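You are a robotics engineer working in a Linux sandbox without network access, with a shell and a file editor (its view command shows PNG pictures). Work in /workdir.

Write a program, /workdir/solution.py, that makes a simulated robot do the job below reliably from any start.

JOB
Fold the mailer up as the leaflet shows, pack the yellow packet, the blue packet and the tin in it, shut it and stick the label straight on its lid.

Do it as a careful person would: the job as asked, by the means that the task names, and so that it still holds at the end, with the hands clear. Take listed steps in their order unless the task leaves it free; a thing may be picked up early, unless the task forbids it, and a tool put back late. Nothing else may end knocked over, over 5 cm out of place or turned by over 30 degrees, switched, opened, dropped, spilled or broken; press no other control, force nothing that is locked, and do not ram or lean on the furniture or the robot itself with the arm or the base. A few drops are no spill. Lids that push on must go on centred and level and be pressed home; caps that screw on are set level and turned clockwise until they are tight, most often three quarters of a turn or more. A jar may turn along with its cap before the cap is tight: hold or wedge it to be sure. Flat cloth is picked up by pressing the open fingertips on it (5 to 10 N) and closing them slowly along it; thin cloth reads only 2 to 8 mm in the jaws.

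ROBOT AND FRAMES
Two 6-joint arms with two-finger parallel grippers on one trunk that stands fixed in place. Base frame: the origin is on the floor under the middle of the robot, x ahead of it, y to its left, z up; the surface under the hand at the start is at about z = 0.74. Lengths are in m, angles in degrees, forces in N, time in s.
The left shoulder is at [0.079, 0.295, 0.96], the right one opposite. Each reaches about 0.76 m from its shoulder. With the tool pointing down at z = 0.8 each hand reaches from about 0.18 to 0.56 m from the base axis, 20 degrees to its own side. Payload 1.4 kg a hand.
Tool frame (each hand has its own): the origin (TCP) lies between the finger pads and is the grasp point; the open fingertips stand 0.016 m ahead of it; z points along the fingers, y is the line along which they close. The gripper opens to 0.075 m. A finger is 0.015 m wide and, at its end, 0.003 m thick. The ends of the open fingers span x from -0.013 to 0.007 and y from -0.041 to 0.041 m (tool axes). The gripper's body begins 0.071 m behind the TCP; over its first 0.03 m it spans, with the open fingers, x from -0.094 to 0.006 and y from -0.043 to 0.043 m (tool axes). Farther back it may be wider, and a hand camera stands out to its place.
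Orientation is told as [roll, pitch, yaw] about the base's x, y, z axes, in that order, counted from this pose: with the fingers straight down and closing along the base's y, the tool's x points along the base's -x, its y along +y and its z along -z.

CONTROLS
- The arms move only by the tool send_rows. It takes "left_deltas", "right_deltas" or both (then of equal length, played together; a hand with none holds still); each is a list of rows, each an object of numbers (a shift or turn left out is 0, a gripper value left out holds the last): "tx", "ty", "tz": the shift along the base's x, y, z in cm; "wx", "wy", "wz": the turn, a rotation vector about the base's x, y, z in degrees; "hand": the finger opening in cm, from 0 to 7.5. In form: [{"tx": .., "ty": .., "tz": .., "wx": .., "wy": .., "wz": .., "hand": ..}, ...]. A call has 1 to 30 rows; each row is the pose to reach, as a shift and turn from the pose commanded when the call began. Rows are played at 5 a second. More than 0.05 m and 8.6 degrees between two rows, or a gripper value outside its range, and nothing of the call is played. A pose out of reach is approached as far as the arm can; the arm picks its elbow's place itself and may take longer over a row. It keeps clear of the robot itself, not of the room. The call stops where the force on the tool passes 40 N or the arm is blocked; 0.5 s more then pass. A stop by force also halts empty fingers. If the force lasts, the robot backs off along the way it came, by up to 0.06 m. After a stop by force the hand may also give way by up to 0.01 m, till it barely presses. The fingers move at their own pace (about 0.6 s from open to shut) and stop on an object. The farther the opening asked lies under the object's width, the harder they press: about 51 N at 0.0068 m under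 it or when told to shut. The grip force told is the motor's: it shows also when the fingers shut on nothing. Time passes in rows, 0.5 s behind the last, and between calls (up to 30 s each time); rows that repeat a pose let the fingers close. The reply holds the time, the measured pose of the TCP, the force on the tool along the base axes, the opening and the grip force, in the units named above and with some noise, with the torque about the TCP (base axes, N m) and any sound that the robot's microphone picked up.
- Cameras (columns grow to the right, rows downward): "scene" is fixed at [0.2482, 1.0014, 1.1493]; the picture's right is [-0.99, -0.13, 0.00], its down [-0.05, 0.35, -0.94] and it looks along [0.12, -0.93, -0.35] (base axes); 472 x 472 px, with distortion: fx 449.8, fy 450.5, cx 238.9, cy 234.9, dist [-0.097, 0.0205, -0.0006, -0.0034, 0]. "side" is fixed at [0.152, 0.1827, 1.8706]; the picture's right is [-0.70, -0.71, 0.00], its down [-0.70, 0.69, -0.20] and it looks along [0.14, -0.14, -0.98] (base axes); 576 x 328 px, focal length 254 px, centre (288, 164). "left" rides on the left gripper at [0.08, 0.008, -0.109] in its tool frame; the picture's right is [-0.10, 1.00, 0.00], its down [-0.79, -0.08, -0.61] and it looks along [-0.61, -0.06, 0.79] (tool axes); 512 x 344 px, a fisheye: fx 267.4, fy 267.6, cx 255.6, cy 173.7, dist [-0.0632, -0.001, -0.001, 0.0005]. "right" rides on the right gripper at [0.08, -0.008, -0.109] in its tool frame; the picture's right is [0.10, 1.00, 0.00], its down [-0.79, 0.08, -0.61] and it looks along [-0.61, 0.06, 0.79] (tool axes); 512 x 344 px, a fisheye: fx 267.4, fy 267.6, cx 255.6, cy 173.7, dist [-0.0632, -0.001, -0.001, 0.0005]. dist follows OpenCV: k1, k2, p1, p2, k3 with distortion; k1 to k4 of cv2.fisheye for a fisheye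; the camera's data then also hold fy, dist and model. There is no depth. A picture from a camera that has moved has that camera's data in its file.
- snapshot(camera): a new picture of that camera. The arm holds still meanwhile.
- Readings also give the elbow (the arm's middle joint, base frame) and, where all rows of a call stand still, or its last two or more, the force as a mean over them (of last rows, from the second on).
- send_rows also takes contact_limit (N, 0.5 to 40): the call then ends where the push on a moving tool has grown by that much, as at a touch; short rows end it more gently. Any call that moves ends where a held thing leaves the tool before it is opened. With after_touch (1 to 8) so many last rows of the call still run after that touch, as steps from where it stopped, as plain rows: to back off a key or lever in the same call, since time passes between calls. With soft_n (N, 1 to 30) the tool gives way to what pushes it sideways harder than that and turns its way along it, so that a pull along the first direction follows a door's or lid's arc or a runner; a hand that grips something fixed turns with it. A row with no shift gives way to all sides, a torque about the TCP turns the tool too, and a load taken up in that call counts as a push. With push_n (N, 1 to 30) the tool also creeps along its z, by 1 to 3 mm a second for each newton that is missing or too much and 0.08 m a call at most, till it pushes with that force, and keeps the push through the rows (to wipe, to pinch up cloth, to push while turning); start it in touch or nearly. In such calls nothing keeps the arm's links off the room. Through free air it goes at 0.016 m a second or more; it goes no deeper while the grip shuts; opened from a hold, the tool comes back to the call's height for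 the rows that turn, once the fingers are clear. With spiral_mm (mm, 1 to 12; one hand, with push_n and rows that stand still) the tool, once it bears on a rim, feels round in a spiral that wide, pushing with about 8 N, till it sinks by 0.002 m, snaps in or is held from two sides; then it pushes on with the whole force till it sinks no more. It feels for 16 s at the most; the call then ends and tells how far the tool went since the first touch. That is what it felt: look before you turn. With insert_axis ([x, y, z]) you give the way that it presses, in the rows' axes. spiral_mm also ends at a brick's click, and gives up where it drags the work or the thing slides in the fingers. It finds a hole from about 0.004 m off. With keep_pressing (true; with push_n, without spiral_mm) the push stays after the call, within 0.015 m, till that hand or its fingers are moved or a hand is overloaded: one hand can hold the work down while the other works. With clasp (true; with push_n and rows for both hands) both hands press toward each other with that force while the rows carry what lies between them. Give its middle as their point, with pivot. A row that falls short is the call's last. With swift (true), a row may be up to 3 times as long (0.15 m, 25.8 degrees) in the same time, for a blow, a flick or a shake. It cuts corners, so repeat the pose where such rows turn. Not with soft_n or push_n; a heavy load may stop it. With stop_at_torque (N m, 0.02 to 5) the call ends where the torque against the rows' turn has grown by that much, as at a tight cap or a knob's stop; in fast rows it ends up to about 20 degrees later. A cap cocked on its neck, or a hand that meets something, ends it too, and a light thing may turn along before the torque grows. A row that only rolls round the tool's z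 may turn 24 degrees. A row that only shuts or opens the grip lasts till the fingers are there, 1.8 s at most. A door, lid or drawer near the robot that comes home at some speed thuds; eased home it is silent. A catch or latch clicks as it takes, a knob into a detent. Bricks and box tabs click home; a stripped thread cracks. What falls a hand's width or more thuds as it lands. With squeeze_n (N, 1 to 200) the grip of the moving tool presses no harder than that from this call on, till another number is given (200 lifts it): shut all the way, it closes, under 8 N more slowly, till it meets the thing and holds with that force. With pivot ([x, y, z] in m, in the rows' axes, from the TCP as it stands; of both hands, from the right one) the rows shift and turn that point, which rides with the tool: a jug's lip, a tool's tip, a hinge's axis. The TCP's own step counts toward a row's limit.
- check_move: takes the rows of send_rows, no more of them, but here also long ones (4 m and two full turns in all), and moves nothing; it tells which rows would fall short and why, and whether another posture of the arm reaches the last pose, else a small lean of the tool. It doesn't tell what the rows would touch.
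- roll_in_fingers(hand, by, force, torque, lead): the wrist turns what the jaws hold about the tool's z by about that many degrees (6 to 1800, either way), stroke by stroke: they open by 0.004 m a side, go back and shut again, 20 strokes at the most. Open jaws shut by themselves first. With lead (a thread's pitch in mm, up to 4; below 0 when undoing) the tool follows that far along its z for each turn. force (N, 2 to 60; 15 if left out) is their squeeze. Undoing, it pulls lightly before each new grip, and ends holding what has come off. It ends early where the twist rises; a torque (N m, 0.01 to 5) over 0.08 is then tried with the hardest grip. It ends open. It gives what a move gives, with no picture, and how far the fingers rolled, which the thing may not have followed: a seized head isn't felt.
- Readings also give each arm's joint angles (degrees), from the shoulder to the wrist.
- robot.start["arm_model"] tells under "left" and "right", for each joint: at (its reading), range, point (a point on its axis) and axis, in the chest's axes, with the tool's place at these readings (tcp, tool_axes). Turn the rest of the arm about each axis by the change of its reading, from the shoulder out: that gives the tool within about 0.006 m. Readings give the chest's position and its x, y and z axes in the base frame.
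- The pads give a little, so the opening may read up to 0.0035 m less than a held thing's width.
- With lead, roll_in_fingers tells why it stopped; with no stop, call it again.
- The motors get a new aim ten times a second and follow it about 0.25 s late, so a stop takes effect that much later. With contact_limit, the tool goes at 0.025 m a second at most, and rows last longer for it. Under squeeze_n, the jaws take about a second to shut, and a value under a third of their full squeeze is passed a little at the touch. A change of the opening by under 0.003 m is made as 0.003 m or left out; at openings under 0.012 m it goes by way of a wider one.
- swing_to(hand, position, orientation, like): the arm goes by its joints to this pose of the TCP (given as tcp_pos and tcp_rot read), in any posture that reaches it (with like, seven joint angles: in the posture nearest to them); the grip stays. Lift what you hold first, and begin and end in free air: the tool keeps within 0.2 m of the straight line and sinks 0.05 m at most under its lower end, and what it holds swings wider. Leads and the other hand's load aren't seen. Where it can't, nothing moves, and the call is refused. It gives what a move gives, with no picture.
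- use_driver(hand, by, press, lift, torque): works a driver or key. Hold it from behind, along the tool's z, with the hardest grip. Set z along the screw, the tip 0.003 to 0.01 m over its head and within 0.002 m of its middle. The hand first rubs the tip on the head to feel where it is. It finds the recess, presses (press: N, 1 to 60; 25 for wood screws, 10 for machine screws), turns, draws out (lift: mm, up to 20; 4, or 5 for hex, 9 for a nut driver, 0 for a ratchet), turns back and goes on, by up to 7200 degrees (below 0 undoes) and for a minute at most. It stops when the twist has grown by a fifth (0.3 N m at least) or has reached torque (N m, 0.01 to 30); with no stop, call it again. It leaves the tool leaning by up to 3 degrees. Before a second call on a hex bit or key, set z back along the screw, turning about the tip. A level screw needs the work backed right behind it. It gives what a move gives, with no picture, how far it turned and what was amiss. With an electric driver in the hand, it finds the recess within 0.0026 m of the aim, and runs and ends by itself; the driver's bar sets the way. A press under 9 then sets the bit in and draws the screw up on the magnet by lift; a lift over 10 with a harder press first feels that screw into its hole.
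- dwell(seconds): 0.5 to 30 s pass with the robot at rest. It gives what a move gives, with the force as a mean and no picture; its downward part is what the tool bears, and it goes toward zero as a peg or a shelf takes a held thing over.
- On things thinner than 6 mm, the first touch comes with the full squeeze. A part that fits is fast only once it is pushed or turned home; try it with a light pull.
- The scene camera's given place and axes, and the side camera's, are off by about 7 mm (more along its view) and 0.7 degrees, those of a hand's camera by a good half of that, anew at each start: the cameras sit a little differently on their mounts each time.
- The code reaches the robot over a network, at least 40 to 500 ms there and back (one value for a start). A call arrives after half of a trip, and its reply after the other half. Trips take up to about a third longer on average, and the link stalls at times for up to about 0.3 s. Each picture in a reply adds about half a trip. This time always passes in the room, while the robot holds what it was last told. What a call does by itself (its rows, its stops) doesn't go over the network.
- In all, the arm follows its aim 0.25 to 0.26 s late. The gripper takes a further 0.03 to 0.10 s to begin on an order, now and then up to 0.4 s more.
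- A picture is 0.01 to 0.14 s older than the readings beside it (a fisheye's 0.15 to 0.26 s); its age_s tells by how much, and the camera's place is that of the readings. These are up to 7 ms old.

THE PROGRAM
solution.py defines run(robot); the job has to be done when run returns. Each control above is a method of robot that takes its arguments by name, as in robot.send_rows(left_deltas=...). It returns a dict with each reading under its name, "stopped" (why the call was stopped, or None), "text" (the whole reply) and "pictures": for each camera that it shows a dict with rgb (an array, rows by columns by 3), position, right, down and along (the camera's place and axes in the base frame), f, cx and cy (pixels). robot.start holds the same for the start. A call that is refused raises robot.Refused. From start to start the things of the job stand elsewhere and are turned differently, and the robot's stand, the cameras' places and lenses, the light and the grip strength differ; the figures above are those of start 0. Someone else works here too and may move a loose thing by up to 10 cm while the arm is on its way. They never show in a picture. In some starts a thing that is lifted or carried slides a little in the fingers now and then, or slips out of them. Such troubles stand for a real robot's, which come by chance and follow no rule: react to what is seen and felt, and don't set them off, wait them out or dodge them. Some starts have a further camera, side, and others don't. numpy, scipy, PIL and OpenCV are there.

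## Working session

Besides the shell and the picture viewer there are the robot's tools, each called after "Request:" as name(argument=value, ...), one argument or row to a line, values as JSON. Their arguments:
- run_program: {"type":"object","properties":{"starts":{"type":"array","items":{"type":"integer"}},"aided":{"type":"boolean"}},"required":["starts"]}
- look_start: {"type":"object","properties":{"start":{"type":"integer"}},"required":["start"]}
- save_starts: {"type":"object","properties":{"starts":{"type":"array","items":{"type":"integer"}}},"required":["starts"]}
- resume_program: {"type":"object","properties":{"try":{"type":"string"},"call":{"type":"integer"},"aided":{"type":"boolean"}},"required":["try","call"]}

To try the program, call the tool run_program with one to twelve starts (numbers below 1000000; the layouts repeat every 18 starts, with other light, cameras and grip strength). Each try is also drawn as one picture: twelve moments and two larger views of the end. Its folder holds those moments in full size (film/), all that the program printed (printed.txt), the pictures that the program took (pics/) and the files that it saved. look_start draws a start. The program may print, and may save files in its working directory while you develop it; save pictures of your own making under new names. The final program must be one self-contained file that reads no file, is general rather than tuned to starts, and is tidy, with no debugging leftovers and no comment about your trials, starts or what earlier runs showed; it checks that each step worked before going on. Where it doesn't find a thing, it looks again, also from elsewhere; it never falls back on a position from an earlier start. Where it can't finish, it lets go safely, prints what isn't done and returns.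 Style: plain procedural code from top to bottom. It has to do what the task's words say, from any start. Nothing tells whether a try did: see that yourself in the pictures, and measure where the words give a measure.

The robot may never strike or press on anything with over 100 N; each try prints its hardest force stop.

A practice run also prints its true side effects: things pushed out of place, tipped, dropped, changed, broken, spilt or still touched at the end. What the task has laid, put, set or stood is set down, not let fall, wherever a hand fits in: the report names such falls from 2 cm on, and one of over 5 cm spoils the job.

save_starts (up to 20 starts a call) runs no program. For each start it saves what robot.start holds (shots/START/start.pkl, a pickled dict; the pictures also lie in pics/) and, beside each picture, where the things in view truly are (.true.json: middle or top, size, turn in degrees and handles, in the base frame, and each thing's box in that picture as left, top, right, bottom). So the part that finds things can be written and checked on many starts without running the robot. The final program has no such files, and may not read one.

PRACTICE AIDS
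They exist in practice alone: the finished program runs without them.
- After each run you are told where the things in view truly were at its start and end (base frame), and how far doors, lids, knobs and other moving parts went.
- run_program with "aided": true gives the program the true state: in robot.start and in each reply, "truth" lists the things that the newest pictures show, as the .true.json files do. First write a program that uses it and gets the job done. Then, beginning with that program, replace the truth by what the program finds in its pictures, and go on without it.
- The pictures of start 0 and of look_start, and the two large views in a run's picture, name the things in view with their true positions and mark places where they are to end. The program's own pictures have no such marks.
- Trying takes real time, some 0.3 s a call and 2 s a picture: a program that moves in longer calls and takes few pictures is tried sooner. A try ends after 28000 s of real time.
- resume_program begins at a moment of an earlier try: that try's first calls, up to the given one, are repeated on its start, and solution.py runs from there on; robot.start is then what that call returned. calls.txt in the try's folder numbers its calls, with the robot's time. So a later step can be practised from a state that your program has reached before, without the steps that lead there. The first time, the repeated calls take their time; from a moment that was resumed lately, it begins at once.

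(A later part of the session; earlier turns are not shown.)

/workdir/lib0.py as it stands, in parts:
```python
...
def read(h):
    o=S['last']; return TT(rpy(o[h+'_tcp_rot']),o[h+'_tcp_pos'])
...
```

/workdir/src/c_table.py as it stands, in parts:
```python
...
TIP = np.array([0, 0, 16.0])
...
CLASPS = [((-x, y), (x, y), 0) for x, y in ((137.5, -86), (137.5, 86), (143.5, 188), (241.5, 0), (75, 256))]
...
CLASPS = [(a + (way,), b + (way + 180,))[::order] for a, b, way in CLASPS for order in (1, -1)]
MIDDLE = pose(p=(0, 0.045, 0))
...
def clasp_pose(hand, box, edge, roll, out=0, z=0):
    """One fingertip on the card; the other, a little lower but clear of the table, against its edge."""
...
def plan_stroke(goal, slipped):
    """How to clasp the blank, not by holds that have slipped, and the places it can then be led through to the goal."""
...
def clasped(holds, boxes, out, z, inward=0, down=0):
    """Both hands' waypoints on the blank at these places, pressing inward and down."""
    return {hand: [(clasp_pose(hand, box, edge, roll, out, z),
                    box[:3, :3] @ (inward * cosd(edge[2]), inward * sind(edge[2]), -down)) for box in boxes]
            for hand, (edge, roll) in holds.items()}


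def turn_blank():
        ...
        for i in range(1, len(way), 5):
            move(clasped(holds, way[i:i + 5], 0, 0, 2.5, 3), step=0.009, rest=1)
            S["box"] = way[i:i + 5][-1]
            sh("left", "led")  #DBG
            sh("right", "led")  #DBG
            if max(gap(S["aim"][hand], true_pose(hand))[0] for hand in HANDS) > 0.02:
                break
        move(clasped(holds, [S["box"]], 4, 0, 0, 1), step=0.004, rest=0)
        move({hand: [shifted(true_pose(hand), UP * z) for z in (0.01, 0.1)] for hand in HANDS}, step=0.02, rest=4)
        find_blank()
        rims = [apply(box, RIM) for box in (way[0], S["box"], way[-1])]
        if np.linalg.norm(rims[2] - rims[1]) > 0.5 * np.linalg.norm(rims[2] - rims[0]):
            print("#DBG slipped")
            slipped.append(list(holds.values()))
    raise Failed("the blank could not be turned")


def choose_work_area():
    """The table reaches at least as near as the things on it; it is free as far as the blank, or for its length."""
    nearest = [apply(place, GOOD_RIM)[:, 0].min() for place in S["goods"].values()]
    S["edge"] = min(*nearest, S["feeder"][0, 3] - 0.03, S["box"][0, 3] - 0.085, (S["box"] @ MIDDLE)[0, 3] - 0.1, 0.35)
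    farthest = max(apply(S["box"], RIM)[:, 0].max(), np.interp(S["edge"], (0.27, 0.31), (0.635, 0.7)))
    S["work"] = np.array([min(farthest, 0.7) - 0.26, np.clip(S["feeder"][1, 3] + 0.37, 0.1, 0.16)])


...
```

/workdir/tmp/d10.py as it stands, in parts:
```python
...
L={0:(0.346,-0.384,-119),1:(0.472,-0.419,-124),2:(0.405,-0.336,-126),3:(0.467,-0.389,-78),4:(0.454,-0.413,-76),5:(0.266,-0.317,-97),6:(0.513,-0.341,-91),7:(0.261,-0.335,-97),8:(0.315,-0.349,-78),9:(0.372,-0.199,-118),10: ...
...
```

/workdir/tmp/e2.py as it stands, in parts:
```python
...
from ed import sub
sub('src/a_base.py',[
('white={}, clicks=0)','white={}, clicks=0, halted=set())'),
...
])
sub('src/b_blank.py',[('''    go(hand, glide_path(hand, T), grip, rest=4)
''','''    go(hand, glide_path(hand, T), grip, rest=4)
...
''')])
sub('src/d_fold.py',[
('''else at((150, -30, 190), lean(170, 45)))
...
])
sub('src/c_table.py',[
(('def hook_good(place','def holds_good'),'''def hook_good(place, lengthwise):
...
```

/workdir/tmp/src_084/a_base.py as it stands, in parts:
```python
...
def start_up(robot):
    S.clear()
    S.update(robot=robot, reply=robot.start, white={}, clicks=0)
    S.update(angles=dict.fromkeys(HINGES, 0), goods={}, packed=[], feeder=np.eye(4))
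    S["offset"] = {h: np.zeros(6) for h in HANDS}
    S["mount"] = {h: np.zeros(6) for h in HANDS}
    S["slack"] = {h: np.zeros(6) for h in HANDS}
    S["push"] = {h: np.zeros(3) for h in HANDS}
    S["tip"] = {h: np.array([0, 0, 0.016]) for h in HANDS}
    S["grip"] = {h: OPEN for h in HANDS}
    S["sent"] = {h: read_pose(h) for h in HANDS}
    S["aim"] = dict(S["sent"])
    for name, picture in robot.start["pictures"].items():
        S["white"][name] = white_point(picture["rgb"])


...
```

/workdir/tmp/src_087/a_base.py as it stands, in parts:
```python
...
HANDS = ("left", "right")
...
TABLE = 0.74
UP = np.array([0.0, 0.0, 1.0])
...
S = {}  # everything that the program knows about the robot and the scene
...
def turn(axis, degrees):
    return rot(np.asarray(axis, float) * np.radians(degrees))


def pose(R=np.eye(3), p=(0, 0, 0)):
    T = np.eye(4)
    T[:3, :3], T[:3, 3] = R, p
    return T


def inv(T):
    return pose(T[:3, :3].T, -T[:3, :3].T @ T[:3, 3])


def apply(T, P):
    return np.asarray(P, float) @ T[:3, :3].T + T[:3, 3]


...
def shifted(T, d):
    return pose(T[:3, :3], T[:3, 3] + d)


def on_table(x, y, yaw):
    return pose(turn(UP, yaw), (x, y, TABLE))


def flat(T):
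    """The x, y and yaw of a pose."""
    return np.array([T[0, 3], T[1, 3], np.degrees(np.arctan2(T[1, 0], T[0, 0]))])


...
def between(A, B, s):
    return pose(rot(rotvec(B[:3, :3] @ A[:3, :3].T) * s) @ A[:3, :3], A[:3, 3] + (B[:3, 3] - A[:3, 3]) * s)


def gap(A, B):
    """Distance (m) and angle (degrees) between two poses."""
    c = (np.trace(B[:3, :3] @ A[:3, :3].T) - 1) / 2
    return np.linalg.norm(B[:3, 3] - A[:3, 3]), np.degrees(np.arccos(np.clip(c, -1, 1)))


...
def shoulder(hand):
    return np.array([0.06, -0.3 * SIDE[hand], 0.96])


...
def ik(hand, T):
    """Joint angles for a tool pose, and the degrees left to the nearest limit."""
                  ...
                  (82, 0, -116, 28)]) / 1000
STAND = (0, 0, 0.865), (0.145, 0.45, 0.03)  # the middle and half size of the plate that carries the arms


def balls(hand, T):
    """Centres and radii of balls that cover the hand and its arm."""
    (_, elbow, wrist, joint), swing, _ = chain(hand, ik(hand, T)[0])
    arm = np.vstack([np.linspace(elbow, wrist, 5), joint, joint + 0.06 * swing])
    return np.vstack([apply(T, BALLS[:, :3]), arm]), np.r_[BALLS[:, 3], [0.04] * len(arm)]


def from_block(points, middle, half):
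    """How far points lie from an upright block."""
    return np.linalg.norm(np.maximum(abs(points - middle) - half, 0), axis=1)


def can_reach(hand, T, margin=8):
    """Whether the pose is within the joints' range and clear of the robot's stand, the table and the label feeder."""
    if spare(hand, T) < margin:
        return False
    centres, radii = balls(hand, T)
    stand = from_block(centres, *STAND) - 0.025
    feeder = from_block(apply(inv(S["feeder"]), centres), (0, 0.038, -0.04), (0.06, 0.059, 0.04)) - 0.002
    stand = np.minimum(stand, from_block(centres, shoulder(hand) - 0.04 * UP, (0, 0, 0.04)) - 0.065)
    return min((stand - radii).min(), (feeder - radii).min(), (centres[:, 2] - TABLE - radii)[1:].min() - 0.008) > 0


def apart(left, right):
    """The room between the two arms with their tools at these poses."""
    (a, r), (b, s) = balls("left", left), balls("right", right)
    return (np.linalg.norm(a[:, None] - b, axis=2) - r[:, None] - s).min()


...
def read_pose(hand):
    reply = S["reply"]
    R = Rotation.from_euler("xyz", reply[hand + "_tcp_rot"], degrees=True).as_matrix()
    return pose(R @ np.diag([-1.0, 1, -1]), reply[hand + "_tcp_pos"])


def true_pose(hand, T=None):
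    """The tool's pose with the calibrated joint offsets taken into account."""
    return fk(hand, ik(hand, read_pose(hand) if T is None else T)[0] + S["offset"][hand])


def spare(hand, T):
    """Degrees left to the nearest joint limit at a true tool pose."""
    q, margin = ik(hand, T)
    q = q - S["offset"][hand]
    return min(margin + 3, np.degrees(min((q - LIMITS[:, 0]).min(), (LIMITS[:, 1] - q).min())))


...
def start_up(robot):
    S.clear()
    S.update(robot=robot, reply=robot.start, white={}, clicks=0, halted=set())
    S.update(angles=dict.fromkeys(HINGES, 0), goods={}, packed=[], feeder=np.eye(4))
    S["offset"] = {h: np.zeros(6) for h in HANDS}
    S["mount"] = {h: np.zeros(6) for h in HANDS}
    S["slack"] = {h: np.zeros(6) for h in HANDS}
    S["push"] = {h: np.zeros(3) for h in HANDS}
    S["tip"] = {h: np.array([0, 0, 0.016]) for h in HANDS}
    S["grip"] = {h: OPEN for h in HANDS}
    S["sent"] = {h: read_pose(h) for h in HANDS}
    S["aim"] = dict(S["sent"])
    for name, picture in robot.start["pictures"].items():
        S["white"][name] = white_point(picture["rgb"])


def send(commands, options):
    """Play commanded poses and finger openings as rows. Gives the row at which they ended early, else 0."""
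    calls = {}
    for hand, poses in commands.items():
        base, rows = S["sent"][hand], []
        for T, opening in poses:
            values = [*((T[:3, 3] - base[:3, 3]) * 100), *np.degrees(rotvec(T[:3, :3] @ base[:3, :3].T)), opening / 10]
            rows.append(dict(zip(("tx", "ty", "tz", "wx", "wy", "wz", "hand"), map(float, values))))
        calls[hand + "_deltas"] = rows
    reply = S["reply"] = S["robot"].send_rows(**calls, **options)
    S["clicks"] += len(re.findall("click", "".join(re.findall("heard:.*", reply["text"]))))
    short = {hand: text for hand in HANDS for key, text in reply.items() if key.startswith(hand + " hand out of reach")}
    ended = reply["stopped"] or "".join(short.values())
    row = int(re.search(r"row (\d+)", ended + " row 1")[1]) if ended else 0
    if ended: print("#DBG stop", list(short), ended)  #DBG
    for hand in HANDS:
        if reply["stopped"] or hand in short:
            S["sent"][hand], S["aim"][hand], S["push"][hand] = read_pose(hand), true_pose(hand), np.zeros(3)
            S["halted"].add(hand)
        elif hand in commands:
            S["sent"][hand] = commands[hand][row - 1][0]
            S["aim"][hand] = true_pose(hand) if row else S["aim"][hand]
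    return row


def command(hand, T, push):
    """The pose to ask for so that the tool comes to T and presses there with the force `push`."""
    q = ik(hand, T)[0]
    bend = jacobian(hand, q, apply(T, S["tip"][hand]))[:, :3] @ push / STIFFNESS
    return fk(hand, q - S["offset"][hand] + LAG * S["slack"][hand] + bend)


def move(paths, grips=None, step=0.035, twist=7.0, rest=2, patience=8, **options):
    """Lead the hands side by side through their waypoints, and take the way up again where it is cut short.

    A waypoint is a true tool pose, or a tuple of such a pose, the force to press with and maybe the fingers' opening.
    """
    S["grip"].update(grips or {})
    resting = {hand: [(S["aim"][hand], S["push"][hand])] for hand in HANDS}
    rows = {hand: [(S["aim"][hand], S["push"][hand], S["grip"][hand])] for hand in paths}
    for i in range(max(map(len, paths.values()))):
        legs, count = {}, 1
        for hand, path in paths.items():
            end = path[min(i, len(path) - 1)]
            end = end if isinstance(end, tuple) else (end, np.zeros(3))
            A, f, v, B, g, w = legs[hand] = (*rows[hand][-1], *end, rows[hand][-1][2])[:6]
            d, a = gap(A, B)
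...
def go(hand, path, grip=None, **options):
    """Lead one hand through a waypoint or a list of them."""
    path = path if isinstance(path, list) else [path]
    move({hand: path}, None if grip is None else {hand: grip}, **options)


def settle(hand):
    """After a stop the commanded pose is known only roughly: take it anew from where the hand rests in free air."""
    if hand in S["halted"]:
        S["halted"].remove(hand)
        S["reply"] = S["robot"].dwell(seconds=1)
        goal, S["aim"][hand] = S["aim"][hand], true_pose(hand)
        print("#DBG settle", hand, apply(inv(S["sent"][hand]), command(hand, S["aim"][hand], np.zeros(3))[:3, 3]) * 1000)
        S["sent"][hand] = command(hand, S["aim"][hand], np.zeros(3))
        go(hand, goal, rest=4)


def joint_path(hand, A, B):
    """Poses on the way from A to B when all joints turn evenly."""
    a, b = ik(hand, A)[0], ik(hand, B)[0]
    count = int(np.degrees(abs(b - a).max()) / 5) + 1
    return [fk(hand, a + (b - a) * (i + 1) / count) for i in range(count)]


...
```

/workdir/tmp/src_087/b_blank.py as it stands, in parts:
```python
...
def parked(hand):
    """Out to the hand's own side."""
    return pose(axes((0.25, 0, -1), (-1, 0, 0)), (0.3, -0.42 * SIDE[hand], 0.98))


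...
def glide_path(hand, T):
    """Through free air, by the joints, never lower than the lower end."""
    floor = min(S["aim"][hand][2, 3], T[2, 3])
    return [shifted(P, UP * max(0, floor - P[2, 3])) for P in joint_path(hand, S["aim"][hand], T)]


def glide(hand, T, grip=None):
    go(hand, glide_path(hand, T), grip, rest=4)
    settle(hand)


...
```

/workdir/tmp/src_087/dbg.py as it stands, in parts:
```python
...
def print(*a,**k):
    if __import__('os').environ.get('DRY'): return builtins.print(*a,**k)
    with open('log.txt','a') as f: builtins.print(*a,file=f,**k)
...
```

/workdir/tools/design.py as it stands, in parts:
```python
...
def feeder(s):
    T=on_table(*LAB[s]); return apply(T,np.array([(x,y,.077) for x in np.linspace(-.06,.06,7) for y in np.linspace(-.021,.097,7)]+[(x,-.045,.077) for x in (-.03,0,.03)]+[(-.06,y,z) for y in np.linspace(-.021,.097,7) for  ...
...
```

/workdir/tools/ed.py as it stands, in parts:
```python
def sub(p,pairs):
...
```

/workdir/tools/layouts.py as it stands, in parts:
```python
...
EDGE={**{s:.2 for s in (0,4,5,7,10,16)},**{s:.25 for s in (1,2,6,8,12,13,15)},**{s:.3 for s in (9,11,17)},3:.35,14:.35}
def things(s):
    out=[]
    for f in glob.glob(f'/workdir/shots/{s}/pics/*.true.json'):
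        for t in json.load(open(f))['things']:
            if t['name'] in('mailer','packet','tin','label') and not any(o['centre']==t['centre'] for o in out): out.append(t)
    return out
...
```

Request:
resume_program(
  try="088_start243",
  call=78,
  aided=true,
)

```text
start 243: the program ran to its end; ended at 193 s after 23 calls; force stops 0; side effects: refill front is still touched; refill flap is still touched; picture: runs/089_start243/film.png
truly, at the start (base frame, m): mailer middle [0.433, 0.127, 0.741], turned 149.0 degrees; packet middle [0.364, 0.468, 0.748], turned 77.0 degrees; mailer inside top [0.431, 0.124, 0.743], turned 149.0 degrees; packet middle [0.577, 0.328, 0.748], turned 157.0 degrees; tin middle [0.524, 0.553, 0.748], turned 32.0 degrees; label middle [0.372, -0.199, 0.815], turned -118.0 degrees; mailer right lid wing middle [0.25, 0.029, 0.741], turned to -0.0 degrees (shut 90.0, open 0.0); mailer right inner wall middle [0.256, 0.233, 0.741], turned to -0.0 degrees (shut 90.0, open 0.0); mailer right wall top middle [0.289, 0.213, 0.741], turned to -0.0 degrees (shut 90.0, open 0.0); mailer lid middle [0.341, -0.027, 0.741], turned to -0.0 degrees (shut 90.0, open 0.0); mailer right back ear middle [0.292, 0.108, 0.741], turned to -0.0 degrees (shut 90.0, open 0.0); mailer right outer wall middle [0.324, 0.193, 0.741], turned to -0.0 degrees (shut 90.0, open 0.0); mailer right front ear middle [0.383, 0.261, 0.741], turned to -0.0 degrees (shut 90.0, open 0.0); mailer back wall middle [0.386, 0.049, 0.741], turned to -0.0 degrees (shut 90.0, open 0.0); mailer tuck flap middle [0.297, -0.1, 0.741], turned to -0.0 degrees (shut 90.0, open 0.0); mailer left lid wing middle [0.432, -0.081, 0.741], turned to 0.0 degrees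 (shut 90.0, open 0.0)
truly, at the end (base frame, m): mailer middle [0.436, 0.127, 0.741], turned 149.0 degrees; packet middle [0.359, 0.52, 0.748], turned 73.0 degrees; mailer inside top [0.434, 0.123, 0.743], turned 149.0 degrees; packet middle [0.553, 0.48, 0.748], turned -151.0 degrees; tin middle [0.524, 0.553, 0.748], turned 32.0 degrees; label middle [0.372, -0.199, 0.815], turned -118.0 degrees; mailer front wall middle [0.483, 0.204, 0.741], turned to -0.0 degrees (shut 90.0, open 0.0); mailer tuck flap middle [0.298, -0.099, 0.742], turned to -0.1 degrees (shut 90.0, open 0.0); mailer left front ear middle [0.577, 0.145, 0.742], turned to 0.0 degrees (shut 90.0, open 0.0); label feeder middle [0.406, -0.217, 0.777], turned -118.0 degrees; mailer lid middle [0.342, -0.026, 0.742], turned to 0.0 degrees (shut 90.0, open 0.0); mailer left lid wing middle [0.434, -0.081, 0.742], turned to 0.0 degrees (shut 90.0, open 0.0); mailer right front ear middle [0.387, 0.261, 0.742], turned to 0.0 degrees (shut 90.0, open 0.0); mailer left outer wall middle [0.545, 0.06, 0.742], turned to 0.0 degrees (shut 90.0, open 0.0); mailer left wall top middle [0.579, 0.04, 0.742], turned to -0.0 degrees (shut 90.0, open 0.0); mailer right lid wing middle [0.252, 0.03, 0.742], turned to -0.0 degrees (shut 90.0, open 0.0)
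truly, parts that move: mailer right lid wing turns from 90 (shut) to 0 (open) degrees: -0 at the start, -0 to -0 on the way, -0 at the end; mailer right inner wall turns from 90 (shut) to 0 (open) degrees: -0 at the start, -0 to -0 on the way, -0 at the end; mailer right wall top turns from 90 (shut) to 0 (open) degrees: -0 at the start, -0 to -0 on the way, -0 at the end; mailer lid turns from 90 (shut) to 0 (open) degrees: -0 at the start, -0 to -0 on the way, 0 at the end; mailer right back ear turns from 90 (shut) to 0 (open) degrees: -0 at the start, -0 to -0 on the way, -0 at the end; mailer right outer wall turns from 90 (shut) to 0 (open) degrees: -0 at the start, -0 to -0 on the way, -0 at the end; mailer right front ear turns from 90 (shut) to 0 (open) degrees: -0 at the start, -0 to -0 on the way, 0 at the end; mailer back wall turns from 90 (shut) to 0 (open) degrees: -0 at the start, -0 to -0 on the way, -0 at the end
FAILED Refused('row 1 steps farther than a row can; nothing moved') t 193.2
```

```bash
cd /workdir; cut -c1-260 runs/089_start243/log.txt
```

```text
LOC 1 t170 share 0.85 doubt 1.4 moved 2,1,-0 err 2.2,1.4,-0.1 t0 
above l t170 -43,-126,54 e -0,2,0 F 1,-0,0 w15.7  |433 127 741 149 t0
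   rot 0.28
above r t170 -75,311,72 e -29,15,20 F -2,5,13 w15.8  |433 127 741 149 t0
   rot 9.26
z30 r t173 -46,301,33 e -3,3,1 F 0,-0,1 w15.7  |433 127 741 149 t0
z20 r t175 -46,300,23 e -3,3,0 F -0,-0,0 w15.7  |433 127 741 149 t0
z14 r t177 -46,299,16 e -3,2,0 F -0,0,1 w15.7  |433 127 741 149 t0
z8 r t179 -45,301,10 e -2,3,-0 F 0,1,1 w15.7  |433 127 741 149 t0
z4 r t181 -45,300,7 e -2,2,1 F -0,-0,1 w15.7  |433 127 741 149 t0
z0 r t182 -45,299,2 e -2,2,0 F -0,0,1 w15.7  |433 127 741 149 t0
fast l t185 -41,-125,11 e 0,1,-1 F 4,2,2 w15.7  |433 127 742 149 t0
   rot 0.23
fast r t185 -43,299,10 e 0,1,-0 F 0,0,1 w15.7  |433 127 742 149 t0
   rot 0.66
up l t187 -42,-125,54 e -1,1,-0 F 0,-0,-1 w15.7  |433 127 742 149 t0
   rot 0.13
up r t187 -45,297,54 e -2,-1,2 F 0,0,-1 w15.7  |433 127 742 149 t0
   rot 0.66
swing left dt 0.7 [ 0.   0.4 -0.3] None
swing right dt 0.8 [ 0.2 -0.1  0. ] None
synced l t190 -41,-125,44 e 0,1,0 F -0,0,1 w15.7  |433 127 742 149 t0
   rot 0.11
synced r t190 -43,299,42 e -0,1,-1 F 0,-0,1 w15.7  |433 127 742 149 t0
   rot 0.59
0
hit l t192 -43,-126,6 e -2,0,-38 F 2,1,4 w15.7  |436 127 742 149 t0
   rot 0.60
hit r t192 -44,299,-0 e -1,2,-43 F 3,3,13 w15.4  |436 127 742 149 t0
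   rot 0.70
swing left dt 0.7 [ 0.7 -0.5  1.4] None
swing right dt 0.8 [ 0.  -0.2  0.7] None
]], 8, 50), rest=4); err('up')
    ~~~~^^^^^^^^^^^^^^^^^^^^^^^^^^^^^^^^^^^^^^^^^^^
  File "solution.py", line 338, in move
    row = send({h: c[i:i + 30] for h, c in commands.items()}, options)
  File "solution.py", line 282, in send
    reply = S["reply"] = S["robot"].send_rows(**calls, **options)
                         ~~~~~~~~~~~~~~~~~~~~^^^^^^^^^^^^^^^^^^^^
  File "solution.py", line 2278, in g
    s.n+=1; o=f(**kw)
              ~^^^^^^
           ~~~~~~~~~~~~^^
Refused: row 1 steps farther than a row can; nothing moved
```

```bash
cd /workdir
sed -n 405,418p src/d_fold.py
python3 - <<'E'
import sys; sys.path.insert(0,'tools')
from ed import sub
sub('src/a_base.py',[
('''white={}, clicks=0, halted=set())''','''white={}, clicks=0)'''),
('''def send(commands, options):''','''def anchor(hand):
    """After a stop the commanded pose is known only roughly: set it to the pose that was read."""
    position, orientation, joints = (S["reply"][hand + key] for key in ("_tcp_pos", "_tcp_rot", "_joint angles"))
    with suppress(S["robot"].Refused):
        S["robot"].swing_to(hand=hand, position=position, orientation=orientation, like=joints)
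        print("#DBG anchored", hand)
    S["sent"][hand], S["aim"][hand], S["push"][hand] = read_pose(hand), true_pose(hand), np.zeros(3)


def send(commands, options):'''),
('''            S["sent"][hand], S["aim"][hand], S["push"][hand] = read_pose(hand), true_pose(hand), np.zeros(3)
            S["halted"].add(hand)
''','''            anchor(hand)
'''),
(('def settle(hand):','def joint_path'),''),
('''def can_reach(hand, T, margin=8):''','''def room_to_feeder(hand, T):
    """How far the hand and its open fingertips stay from the feeder and its overhanging label."""
    centres, radii = balls(hand, T)
    centres = apply(inv(S["feeder"]), np.vstack([centres, apply(T, [(0, y, 0.016) for y in (-0.04, 0, 0.04)])]))
    return (from_block(centres, (0, 0.026, -0.04), (0.06, 0.071, 0.04)) - np.r_[radii, 0, 0, 0]).min()


def can_reach(hand, T, margin=8):'''),
])
sub('src/b_blank.py',[
('''    """Through free air, by the joints, never lower than the lower end."""
    floor = min(S["aim"][hand][2, 3], T[2, 3])
    return [shifted(P, UP * max(0, floor - P[2, 3])) for P in joint_path(hand, S["aim"][hand], T)]
''','''    """Through free air, by the joints, never lower than the lower end, and over the feeder."""
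    floor = min(S["aim"][hand][2, 3], T[2, 3])
    path = [shifted(P, UP * max(0, floor - P[2, 3])) for P in joint_path(hand, S["aim"][hand], T)]
    if min(room_to_feeder(hand, P) for P in path) > 0.025:
        return path
    print("#DBG over the feeder", hand)
    return [shifted(P, UP * max(0, TABLE + 0.125 - P[2, 3])) for P in [S["aim"][hand]] + path] + [T]
'''),
('''    go(hand, glide_path(hand, T), grip, rest=4)
    settle(hand)
''','''    go(hand, glide_path(hand, T), grip, rest=4)
'''),
])
sub('src/d_fold.py',[('''    settle(hand)
''','')])
E
grep -n "halted\|settle" src/*.py | cut -c1-80; sed -n 1,60p tmp/p2.py | cut -c1-200
```

```text
    places = [(max(x, 0.39), y - 0.02, -22), (max(x, 0.405), y, -52), (0.41, 0.16, -82)]
    repeat(bring, "the mailer could not be turned round", "left", places)
    stand_by("right")


def stand_by(hand):
    """Beside the mailer, with the camera on it."""
    go(hand, at((-170, -20, 210), lean(10, 25, -40)) if hand == "left" else at((150, -30, 190), lean(170, 45)))
    settle(hand)


def fold_side(hand):
    """Ears in, outer wall up, inner wall over and home. The other hand begins at the front wall and ends clear."""
    holder = OTHER[hand]
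src/dbg.py:41:    S.setdefault('clicks',0); S.setdefault('halted',set()); S.setd
import sys; sys.path.insert(0,'/workdir/tools'); sys.path.insert(0,'/workdir/tmp')
from design import *
import design as D,time
from layouts import things,EDGE
from d10 import L
rng=np.random.default_rng(int(sys.argv[1]))
for s in (map(int,sys.argv[3:]) if sys.argv[3:] else range(18)):
  res=[]
  for k in range(int(sys.argv[2])):
    T=things(s); m=[t for t in T if t['name']=='mailer'][0]
    for h in HANDS: S['offset'][h]=np.radians(rng.normal(0,[1,.5,1,2.5,1.5,2.5]))
    C=pose(p=(.4,0,0))@pose(turn(UP,rng.normal(0,1)),(*rng.normal(0,.008,2),0))@pose(p=(-.4,0,0))
    def n(P): return C@P@pose(turn(UP,rng.normal(0,1)),(*rng.normal(0,.003,2),0))
    S['box']=C@on_table(*m['centre'][:2],m['yaw']); S['feeder']=n(shifted(on_table(*L[s]),UP*.075))
    S['goods']={str(i):n(on_table(*t['centre'][:2],t['yaw'])) for i,t in enumerate(t for t in T if t['name'] in('packet','tin'))}
    choose_work_area(); line=''; put={}
    try:
      for _ in range(7):
        names = [name for name, place in S["goods"].items() if name not in put and not (out_of_the_way(place) and way_to_grasp(place))]
        if not names: break
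        name = min(names, key=lambda name: np.linalg.norm(S["goods"][name][:2, 3] - (0.36, 0.56)))
        way=way_to_grasp(S['goods'][name],(18, 22, 26, 10, 30, 2, -8))
        if way is None:
            line+='H'; p=S['goods'][name]; h=radial('left',p[:3,3])[1]; S['goods'][name]=on_table(p[0,3]-.05*cosd(h),p[1,3]-.05*sind(h),h+30); continue
        S['goods'][name]=parking_place(name,way[0]); put[name]=1
      goal = on_table(*S["work"], 5) @ inv(MIDDLE); near=9
      for i in range(9):
        if gap(S["box"], goal)[0] < 0.022 and gap(S["box"], goal)[1] < 6: break
        nooks,way=plan_stroke(goal,[]); S['box']=way[-1]@pose(turn(UP,rng.normal(0,1.5)),(*rng.normal(0,.004,2),0))
        near=min(near,min(from_block(apply(inv(S['feeder'])@b,RIM),(0,.038,0),(.06,.059,1)).min() for b in way))
      line+='%d/f%.0f'%(i,near*1000)
    except Failed as e: line+=' FAILED '+str(e)[:24]
    res.append(line)
  print(s,' '.join(res),flush=True)
```

```bash
cd /workdir; python3 - <<'E'
import sys; sys.path.insert(0,'tools')
from ed import sub
sub('src/a_base.py',[
(('BALLS = ','STAND ='),'''BALLS = np.array([(0, 0, 6, 12), (-12, 0, -22, 22), (-20, 0, -72, 44), (-66, 0, -72, 44), (-44, 0, -140, 36),
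                  (30, 0, -117, 18), (82, 0, -116, 28)]) / 1000
'''),
(('def room_to_feeder','def apart'),'''def room_to_feeder(centres, radii):
    """How far balls stay from the feeder and its overhanging label."""
    return (from_block(apply(inv(S["feeder"]), centres), (0, 0.026, -0.04), (0.06, 0.071, 0.04)) - radii).min()


def can_reach(hand, T, margin=8):
    """Whether the pose is within the joints' range and clear of the robot's stand, the table and the label feeder."""
    if spare(hand, T) < margin:
        return False
    centres, radii = balls(hand, T)
    stand = from_block(centres, *STAND) - 0.025
    stand = np.minimum(stand, from_block(centres, shoulder(hand) - 0.04 * UP, (0, 0, 0.04)) - 0.065)
    table = (centres[:, 2] - TABLE - radii)[2:] - 0.008
    return min((stand - radii).min(), table.min(), room_to_feeder(centres, radii) - 0.002) > 0


'''),
])
sub('src/b_blank.py',[('room_to_feeder(hand, P) for P in path) > 0.025','room_to_feeder(*balls(hand, P)) for P in path) > 0.03')])
E
grep -n "balls(\|BALLS" src/*.py tools/*.py | cut -c1-140
cat > tmp/p3.py <<'E'
import sys; sys.path.insert(0,'/workdir/tools'); sys.path.insert(0,'/workdir/tmp')
from design import *
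import design as D,time
from layouts import things,EDGE
from d10 import L
D.print=lambda *a:None
rng=np.random.default_rng(int(sys.argv[1]))
for s in (map(int,sys.argv[3:]) if sys.argv[3:] else range(18)):
  res=[]
  for k in range(int(sys.argv[2])):
    T=things(s); m=[t for t in T if t['name']=='mailer'][0]
    for h in HANDS: S['offset'][h]=np.radians(rng.normal(0,[1,.5,1,2.5,1.5,2.5]))
    C=pose(p=(.4,0,0))@pose(turn(UP,rng.normal(0,1)),(*rng.normal(0,.008,2),0))@pose(p=(-.4,0,0))
    def n(P): return C@P@pose(turn(UP,rng.normal(0,1)),(*rng.normal(0,.003,2),0))
    S['box']=C@on_table(*m['centre'][:2],m['yaw']); S['feeder']=n(shifted(on_table(*L[s]),UP*.075))
    S['goods']={str(i):n(on_table(*t['centre'][:2],t['yaw'])) for i,t in enumerate(t for t in T if t['name'] in('packet','tin'))}
    choose_work_area(); line=''; S['aim']={h:parked(h) for h in HANDS}
    try:
      goal = on_table(*S["work"], 5) @ inv(MIDDLE); room=9; sp=99; over=0; ap=9
      for i in range(9):
        if gap(S["box"], goal)[0] < 0.022 and gap(S["box"], goal)[1] < 6: break
        holds,way=plan_stroke(goal,[]); above=clasped(holds,way[:1],8,50); P={}
        for h in HANDS:
            p=P[h]=[S['aim'][h]]+glide_path(h,above[h][0][0]); over+=len(p)>len(joint_path(h,p[0],p[-1]))+1
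            fine=[between(a,b,t) for a,b in zip(p,p[1:]) for t in (.33,.67,1)]
            room=min(room,*(room_to_feeder(*balls(h,Q)) for Q in fine)); sp=min(sp,*(spare(h,Q) for Q in fine[3:] or fine))
            S['aim'][h]=shifted(clasp_pose(h,way[-1],*holds[h],4,0),UP*.1)
        ap=min(ap,*(apart(*(P[h][min(j,len(P[h])-1)] for h in HANDS)) for j in range(max(map(len,P.values())))))
        S['box']=way[-1]@pose(turn(UP,rng.normal(0,1.5)),(*rng.normal(0,.004,2),0))
      line+='%d/o%d,r%.0f,s%.0f,a%.0f'%(i,over,min(room*1000,99),sp,ap*1000)
    except Failed as e: line+=' FAILED '+str(e)[:24]
    res.append(line)
  print(s,'  '.join(res),flush=True)
E
nproc; time (for g in "0 1 2 3 4" "5 6 7 8" "9 10 11 12" "13 14 15 16 17"; do python3 tmp/p3.py 1 5 $g & done | sort -n; wait)
```

```text
src/a_base.py:189:BALLS = np.array([(0, 0, 6, 12), (-12, 0, -22, 22), (-20, 0, -72, 44), (-66, 0, -72, 44), (-44, 0, -140, 36),
src/a_base.py:194:def balls(hand, T):
src/a_base.py:198:    return np.vstack([apply(T, BALLS[:, :3]), arm]), np.r_[BALLS[:, 3], [0.04] * len(arm)]
src/a_base.py:215:    centres, radii = balls(hand, T)
src/a_base.py:224:    (a, r), (b, s) = balls("left", left), balls("right", right)
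src/b_blank.py:176:    if min(room_to_feeder(*balls(hand, P)) for P in path) > 0.03:
src/c_see.py:44:        for centre, radius in zip(*balls(hand, true_pose(hand))):
src/f_label.py:25:    covers = [balls("right", T) for T in taking]
2
0 1/o0,r51,s27,a342  1/o0,r51,s28,a341  1/o0,r49,s28,a341  1/o0,r46,s28,a340  1/o0,r49,s26,a342
1 2/o0,r80,s18,a151  2/o0,r82,s19,a153  2/o0,r90,s20,a155  2/o0,r89,s17,a160  2/o0,r84,s15,a144
2  FAILED the blank cannot be turn  3/o0,r38,s16,a139   FAILED the blank cannot be turn  3/o0,r39,s16,a139  3/o1,r27,s7,a140
3 2/o0,r57,s-7,a166  2/o0,r52,s-7,a172  2/o0,r56,s12,a171  2/o0,r63,s-7,a167  2/o0,r59,s-7,a167
4 2/o0,r72,s8,a145  2/o0,r75,s-7,a136  2/o0,r65,s8,a152  2/o0,r64,s11,a142  2/o0,r63,s-7,a144
5 1/o0,r98,s10,a86  1/o0,r98,s10,a86  1/o0,r99,s18,a86  1/o0,r99,s14,a89  1/o0,r99,s16,a89
6 2/o1,r37,s11,a148  2/o1,r35,s-7,a152  2/o1,r35,s12,a149  2/o1,r35,s-7,a155  2/o1,r37,s-7,a152
7 2/o0,r74,s-7,a141  2/o0,r76,s-7,a142  2/o0,r78,s-7,a149  2/o0,r76,s-7,a143  2/o0,r74,s-7,a146
8 2/o0,r72,s-7,a153  2/o0,r68,s12,a154  2/o0,r70,s11,a156  2/o0,r71,s12,a153  2/o0,r71,s12,a153
9 3/o1,r32,s11,a120  3/o1,r14,s8,a125  3/o1,r17,s8,a120  3/o1,r32,s6,a115  3/o1,r15,s3,a117
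10 2/o0,r67,s-7,a150  2/o0,r64,s-7,a146  2/o0,r60,s-7,a153  2/o0,r61,s-7,a148  2/o0,r62,s-7,a144
11 3/o0,r67,s-7,a159  3/o0,r69,s-7,a157  3/o0,r71,s-7,a158  3/o0,r70,s-7,a156  2/o0,r32,s-7,a158
12 2/o0,r86,s21,a159  2/o0,r88,s18,a152  2/o0,r86,s-7,a135  2/o0,r86,s3,a142  2/o0,r82,s18,a160
13 1/o0,r58,s18,a267  1/o0,r58,s21,a270  1/o0,r57,s10,a258  1/o0,r56,s13,a258  1/o0,r57,s17,a266
14 2/o0,r45,s12,a166  2/o0,r43,s-7,a170  2/o0,r42,s-7,a166  2/o0,r45,s11,a174  2/o0,r46,s11,a170
15 2/o0,r62,s-7,a146  2/o0,r67,s-7,a146  2/o0,r60,s-7,a156  2/o0,r61,s-7,a148  2/o0,r65,s-7,a152
16 1/o0,r69,s13,a231  2/o0,r60,s6,a170  1/o0,r72,s11,a229  1/o0,r69,s14,a249  1/o0,r72,s13,a228
17 2/o0,r44,s-3,a162  2/o0,r40,s-7,a155  2/o0,r38,s-7,a158  2/o0,r37,s-7,a157  2/o0,r45,s-7,a159
real	0m10.945s
user	0m0.001s
sys	0m0.003s
```

```bash
cd /workdir; python3 - <<'E'
import sys; sys.path.insert(0,'tools')
from ed import sub
sub('src/a_base.py',[
('''white={}, clicks=0)''','''white={}, clicks=0, adrift=set())'''),
(('def anchor(hand):','def send(commands'),''),
('''            anchor(hand)
''','''            S["sent"][hand], S["aim"][hand], S["push"][hand] = read_pose(hand), true_pose(hand), np.zeros(3)
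            S["adrift"].add(hand)
'''),
('''def command(hand, T, push):''','''def anchor(hand):
    """After a stop the commanded pose is known only roughly: set it to the pose that was read."""
    if hand in S["adrift"] and not S["push"][hand].any() and ik(hand, read_pose(hand))[1] > 3:
        position, orientation, joints = (S["reply"][hand + key] for key in ("_tcp_pos", "_tcp_rot", "_joint angles"))
        with suppress(S["robot"].Refused):
            S["robot"].swing_to(hand=hand, position=position, orientation=orientation, like=joints)
            print("#DBG anchored", hand, (read_pose(hand) - S["sent"][hand])[:3, 3] * 1000)
            S["sent"][hand], S["aim"][hand] = read_pose(hand), true_pose(hand)
            S["adrift"].remove(hand)


def command(hand, T, push):'''),
('''    S["grip"].update(grips or {})
    resting''','''    for hand in paths:
        anchor(hand)
    S["grip"].update(grips or {})
    resting'''),
(('    """How far balls stay from the feeder','def can_reach'),'''    """How far balls stay from the feeder and its overhanging label."""
    centres = apply(inv(S["feeder"]), centres)
    return min((from_block(centres, *block) - radii).min() for block in FEEDER)


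'''),
('''half size of the plate that carries the arms
''','''half size of the plate that carries the arms
FEEDER = ((0, 0.038, -0.04), (0.06, 0.059, 0.04)), ((0, 0, -0.04), (0.03, 0.045, 0.04))  # the same, from the label
'''),
])
sub('src/dbg.py',[("S.setdefault('halted',set())","S.setdefault('adrift',set())")])
sub('src/c_table.py',[('''        move({hand: [shifted(true_pose(hand), UP * z) for z in (0.01, 0.1)] for hand in HANDS}, step=0.02, rest=4)
''','''        lifts = {hand: [shifted(true_pose(hand), UP * z) for z in (0.01, 0.04, 0.06, 0.08, 0.1)] for hand in HANDS}
        move({hand: lifts[hand][:2] + [T for T in lifts[hand][2:] if spare(hand, T) > 3] for hand in HANDS}, rest=4)
''')])
E
sed -i "s|S\['aim'\]\[h\]=shifted(clasp_pose(h,way\[-1\],\*holds\[h\],4,0),UP\*.1)|S['aim'][h]=[Q for z in (.04,.06,.08,.1) for Q in [shifted(clasp_pose(h,way[-1],*holds[h],4,0),UP*z)] if z<.05 or spare(h,Q)>3][-1]|" tmp/p3.py
(for g in "0 1 2 3 4 5 6 7 8" "9 10 11 12 13 14 15 16 17"; do python3 tmp/p3.py 1 6 $g & done | sort -n; wait); python3 tmp/p3.py 2 40 2 | tr ' ' '\n' | grep -c FAILED;  sed -n 36,50p src/c_see.py
```

```text
0 1/o0,r52,s27,a342  1/o0,r52,s28,a341  1/o0,r50,s28,a341  1/o0,r47,s28,a340  1/o0,r51,s26,a342  1/o0,r54,s27,a340
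1 2/o0,r92,s21,a128  2/o0,r91,s18,a158  2/o0,r89,s18,a151  2/o0,r88,s15,a150  2/o0,r94,s19,a157  2/o0,r91,s15,a144
2  FAILED the blank cannot be turn  3/o0,r39,s16,a139  3/o1,r27,s7,a140  3/o0,r44,s5,a139   FAILED the blank cannot be turn  3/o0,r47,s6,a147
3 2/o0,r63,s10,a173  2/o0,r59,s7,a172  2/o0,r62,s9,a173  2/o0,r64,s9,a164  2/o0,r55,s7,a177  2/o0,r55,s8,a170
4 2/o0,r63,s10,a153  2/o0,r64,s13,a152  2/o0,r67,s12,a153  2/o0,r68,s10,a148  2/o0,r67,s8,a153  2/o0,r69,s11,a152
5 1/o0,r99,s18,a89  1/o0,r99,s16,a88  1/o0,r99,s15,a89  1/o0,r97,s10,a88  1/o0,r47,s28,a352  1/o0,r92,s10,a87
6 2/o1,r37,s9,a163  2/o1,r34,s8,a159  2/o1,r34,s10,a158  2/o1,r36,s12,a154  2/o1,r35,s11,a163  2/o1,r34,s11,a159
7 2/o0,r76,s7,a154  2/o0,r75,s8,a153  2/o0,r77,s7,a154  2/o0,r77,s13,a144  2/o0,r76,s8,a156  2/o0,r76,s8,a155
8 2/o0,r74,s9,a156  2/o0,r68,s8,a159  2/o0,r65,s10,a149  2/o0,r70,s10,a157  2/o0,r69,s7,a160  2/o0,r67,s12,a153
9 3/o1,r32,s11,a120  3/o1,r14,s8,a125  3/o1,r17,s8,a120  3/o1,r32,s6,a115  3/o1,r15,s3,a117  3/o1,r32,s11,a102
10 2/o0,r67,s11,a144  2/o0,r62,s8,a155  2/o0,r63,s9,a156  2/o0,r62,s9,a152  2/o0,r57,s8,a152  2/o0,r64,s9,a156
11 2/o0,r32,s9,a158  3/o0,r77,s11,a159  3/o0,r75,s12,a161  3/o0,r70,s13,a155  3/o0,r82,s12,a162  3/o0,r67,s11,a159
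12 2/o0,r86,s12,a123  2/o0,r84,s21,a158  2/o0,r88,s19,a156  2/o0,r84,s15,a122  2/o0,r84,s22,a159  2/o0,r86,s16,a155
13 1/o0,r60,s16,a262  1/o0,r56,s20,a267  1/o0,r60,s2,a253  1/o0,r59,s23,a279  1/o0,r57,s25,a275  1/o0,r58,s13,a253
14 2/o0,r53,s12,a174  2/o0,r55,s8,a178  2/o0,r52,s12,a171  2/o0,r54,s11,a170  2/o0,r52,s12,a171  2/o0,r59,s9,a163
15 2/o0,r67,s8,a161  2/o0,r65,s10,a154  2/o0,r64,s9,a160  3/o0,r99,s9,a149  2/o0,r67,s10,a159  2/o0,r62,s8,a162
16 1/o0,r69,s5,a220  1/o0,r65,s9,a221  1/o0,r72,s4,a221  2/o0,r60,s13,a168  1/o0,r67,s0,a213  1/o0,r74,s12,a235
17 2/o0,r41,s10,a158  2/o0,r43,s13,a155  2/o0,r40,s10,a157  2/o0,r41,s12,a154  2/o0,r39,s10,a158  2/o0,r43,s10,a158
11
        cv2.fillPoly(mask, [np.round(pixels[RIM_PANEL == i] * 16).astype(np.int32)], 1, shift=4)
    return mask, rim


def weigh(view):
    """Adds to a view how much each pixel speaks for card: not at all where an arm may hide it."""
    hidden = np.zeros(view["light"].shape, np.uint8)
    for hand in set(HANDS) - {view["name"]}:
        for centre, radius in zip(*balls(hand, true_pose(hand))):
            sight = centre - view["pose"][:3, 3]
            if unit(sight) @ view["pose"][:3, 2] > 0.1:
                pixel = np.round(project(view, centre)).astype(int).tolist()
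                cv2.circle(hidden, pixel, int(view["f"] * radius / np.linalg.norm(sight)), 1, -1)
    level = np.percentile(view["light"], 70)
    pink = np.clip((view["pink"] - 0.17) * 12, -1, 1)
```

```bash
cd /workdir; cat > tmp/p4.py <<'E'
import sys; sys.path.insert(0,'/workdir/tools'); sys.path.insert(0,'/workdir/tmp')
from design import *
import design as D
from layouts import things,EDGE
from d10 import L
s=int(sys.argv[1])
T=things(s); m=[t for t in T if t['name']=='mailer'][0]
S['box']=on_table(*m['centre'][:2],m['yaw']); S['feeder']=shifted(on_table(*L[s]),UP*.075)
S['goods']={str(i):on_table(*t['centre'][:2],t['yaw']) for i,t in enumerate(t for t in T if t['name'] in('packet','tin'))}
choose_work_area(); print(flat(S['box'])*[1000,1000,1],L[s],S['edge'],EDGE[s])
for edges in CLASPS:
    row=[]
    for h,e in zip(HANDS,edges):
        o=[]
        for roll in (1,-1):
            P=[clasp_pose(h,S['box'],e,roll,0,z) for z in (0,50)]
            sp=min(spare(h,Q) for Q in P); B=[balls(h,Q) for Q in P]
            st=min((np.minimum(from_block(c,*STAND)-.025,from_block(c,shoulder(h)-.04*UP,(0,0,.04))-.065)-r).min() for c,r in B)
            o.append('sp%3.0f st%4.0f fe%4.0f'%(sp,st*1000,min(room_to_feeder(*b) for b in B)*1000))
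        row.append('x%.0f '%(apply(P[0],TIP/1000)[0]*1000)+' / '.join(o))
    print(edges[0],'|',' | '.join(row))
E
python3 tmp/p4.py 2; grep -h "stroke" runs/080_start164/log.txt | cut -c1-170
```

```text
[485. -43. 144.] (0.405, -0.336, -126) 0.3462705265805025 0.25
(-137.5, -86, 0) | x641 sp-104 st 117 fe 195 / sp-101 st  99 fe 194 | x430 sp-53 st  88 fe 232 / sp 65 st 131 fe 245
(137.5, -86, 180) | x430 sp 27 st 170 fe 286 / sp 41 st 172 fe 296 | x641 sp -8 st 147 fe 134 / sp-31 st 172 fe 125
(-137.5, 86, 0) | x540 sp-101 st  89 fe  76 / sp-107 st  72 fe  47 | x329 sp-53 st  66 fe 177 / sp 48 st  66 fe 194
(137.5, 86, 180) | x329 sp 45 st  74 fe 186 / sp 20 st  78 fe 207 | x540 sp 44 st 175 fe -10 / sp-13 st 173 fe  -1
(-143.5, 188, 0) | x485 sp-107 st  69 fe  26 / sp-119 st  55 fe -13 | x264 sp-50 st   1 fe 162 / sp 45 st   1 fe 177
(143.5, 188, 180) | x264 sp 44 st  16 fe 166 / sp  8 st  22 fe 186 | x485 sp 36 st 173 fe  -2 / sp -2 st 172 fe -42
(-241.5, 0, 0) | x675 sp-167 st 103 fe 135 / sp-168 st  87 fe 123 | x296 sp-56 st   8 fe 297 / sp 64 st  16 fe 301
(241.5, 0, 180) | x295 sp 41 st  38 fe 303 / sp 31 st  40 fe 330 | x674 sp-21 st 147 fe  55 / sp-16 st 167 fe  54
(-75, 256, 0) | x389 sp-71 st  50 fe -20 / sp-87 st  40 fe -23 | x280 sp-24 st  17 fe  94 / sp 33 st  17 fe  95
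(75, 256, 180) | x280 sp 20 st  43 fe  96 / sp  6 st  55 fe 101 | x389 sp 43 st 147 fe -25 / sp -0 st 140 fe -30
(-42, -126, 90) | x588 sp-55 st 173 fe 322 / sp 44 st 175 fe 314 | x350 sp 46 st  68 fe -25 / sp-21 st  72 fe   5
(-42, 297.5, 270) | x349 sp-28 st   8 fe   4 / sp-35 st   4 fe  14 | x588 sp-49 st  81 fe 216 / sp-62 st 106 fe 198
(42, -126, 90) | x520 sp-52 st 155 fe 355 / sp 67 st 172 fe 332 | x282 sp 29 st   1 fe   6 / sp -4 st   5 fe  44
(42, 297.5, 270) | x281 sp 28 st -40 fe  74 / sp-29 st -57 fe  98 | x520 sp-47 st  65 fe 244 / sp-55 st  92 fe 218
(-22, -126, 90) | x572 sp-55 st 168 fe 329 / sp 52 st 175 fe 318 | x333 sp 42 st  52 fe -24 / sp-18 st  56 fe  24
(-22, 297.5, 270) | x333 sp-21 st   8 fe  18 / sp-33 st  -9 fe  34 | x571 sp-48 st  77 fe 223 / sp-60 st 103 fe 203
(22, -126, 90) | x536 sp-53 st 155 fe 347 / sp 67 st 173 fe 328 | x298 sp 33 st  17 fe -11 / sp -9 st  21 fe  38
(22, 297.5, 270) | x298 sp 17 st -24 fe  55 / sp-30 st -41 fe  78 | x536 sp-47 st  69 fe 237 / sp-57 st  95 fe 213
#DBG stroke [  0.487  -0.049 143.403] [  0.467   0.136 143.403] {'left': ((22, -126, 90), -1), 'right': ((22, 297.5, 270), 1)}
#DBG stroke [  0.471   0.125 142.902] [ 0.462  0.061 29.625] {'left': ((137.5, 86, 180), -1), 'right': ((-137.5, 86, 0), 1)}
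#DBG stroke [ 0.466  0.078 40.287] [ 0.46   0.06  27.054] {'left': ((137.5, -86, 180), -1), 'right': ((-137.5, -86, 0), 1)}
#DBG stroke [ 0.464  0.064 28.922] [0.444 0.055 5.   ] {'left': ((42, 297.5, 270), -1), 'right': ((42, -126, 90), 1)}
```

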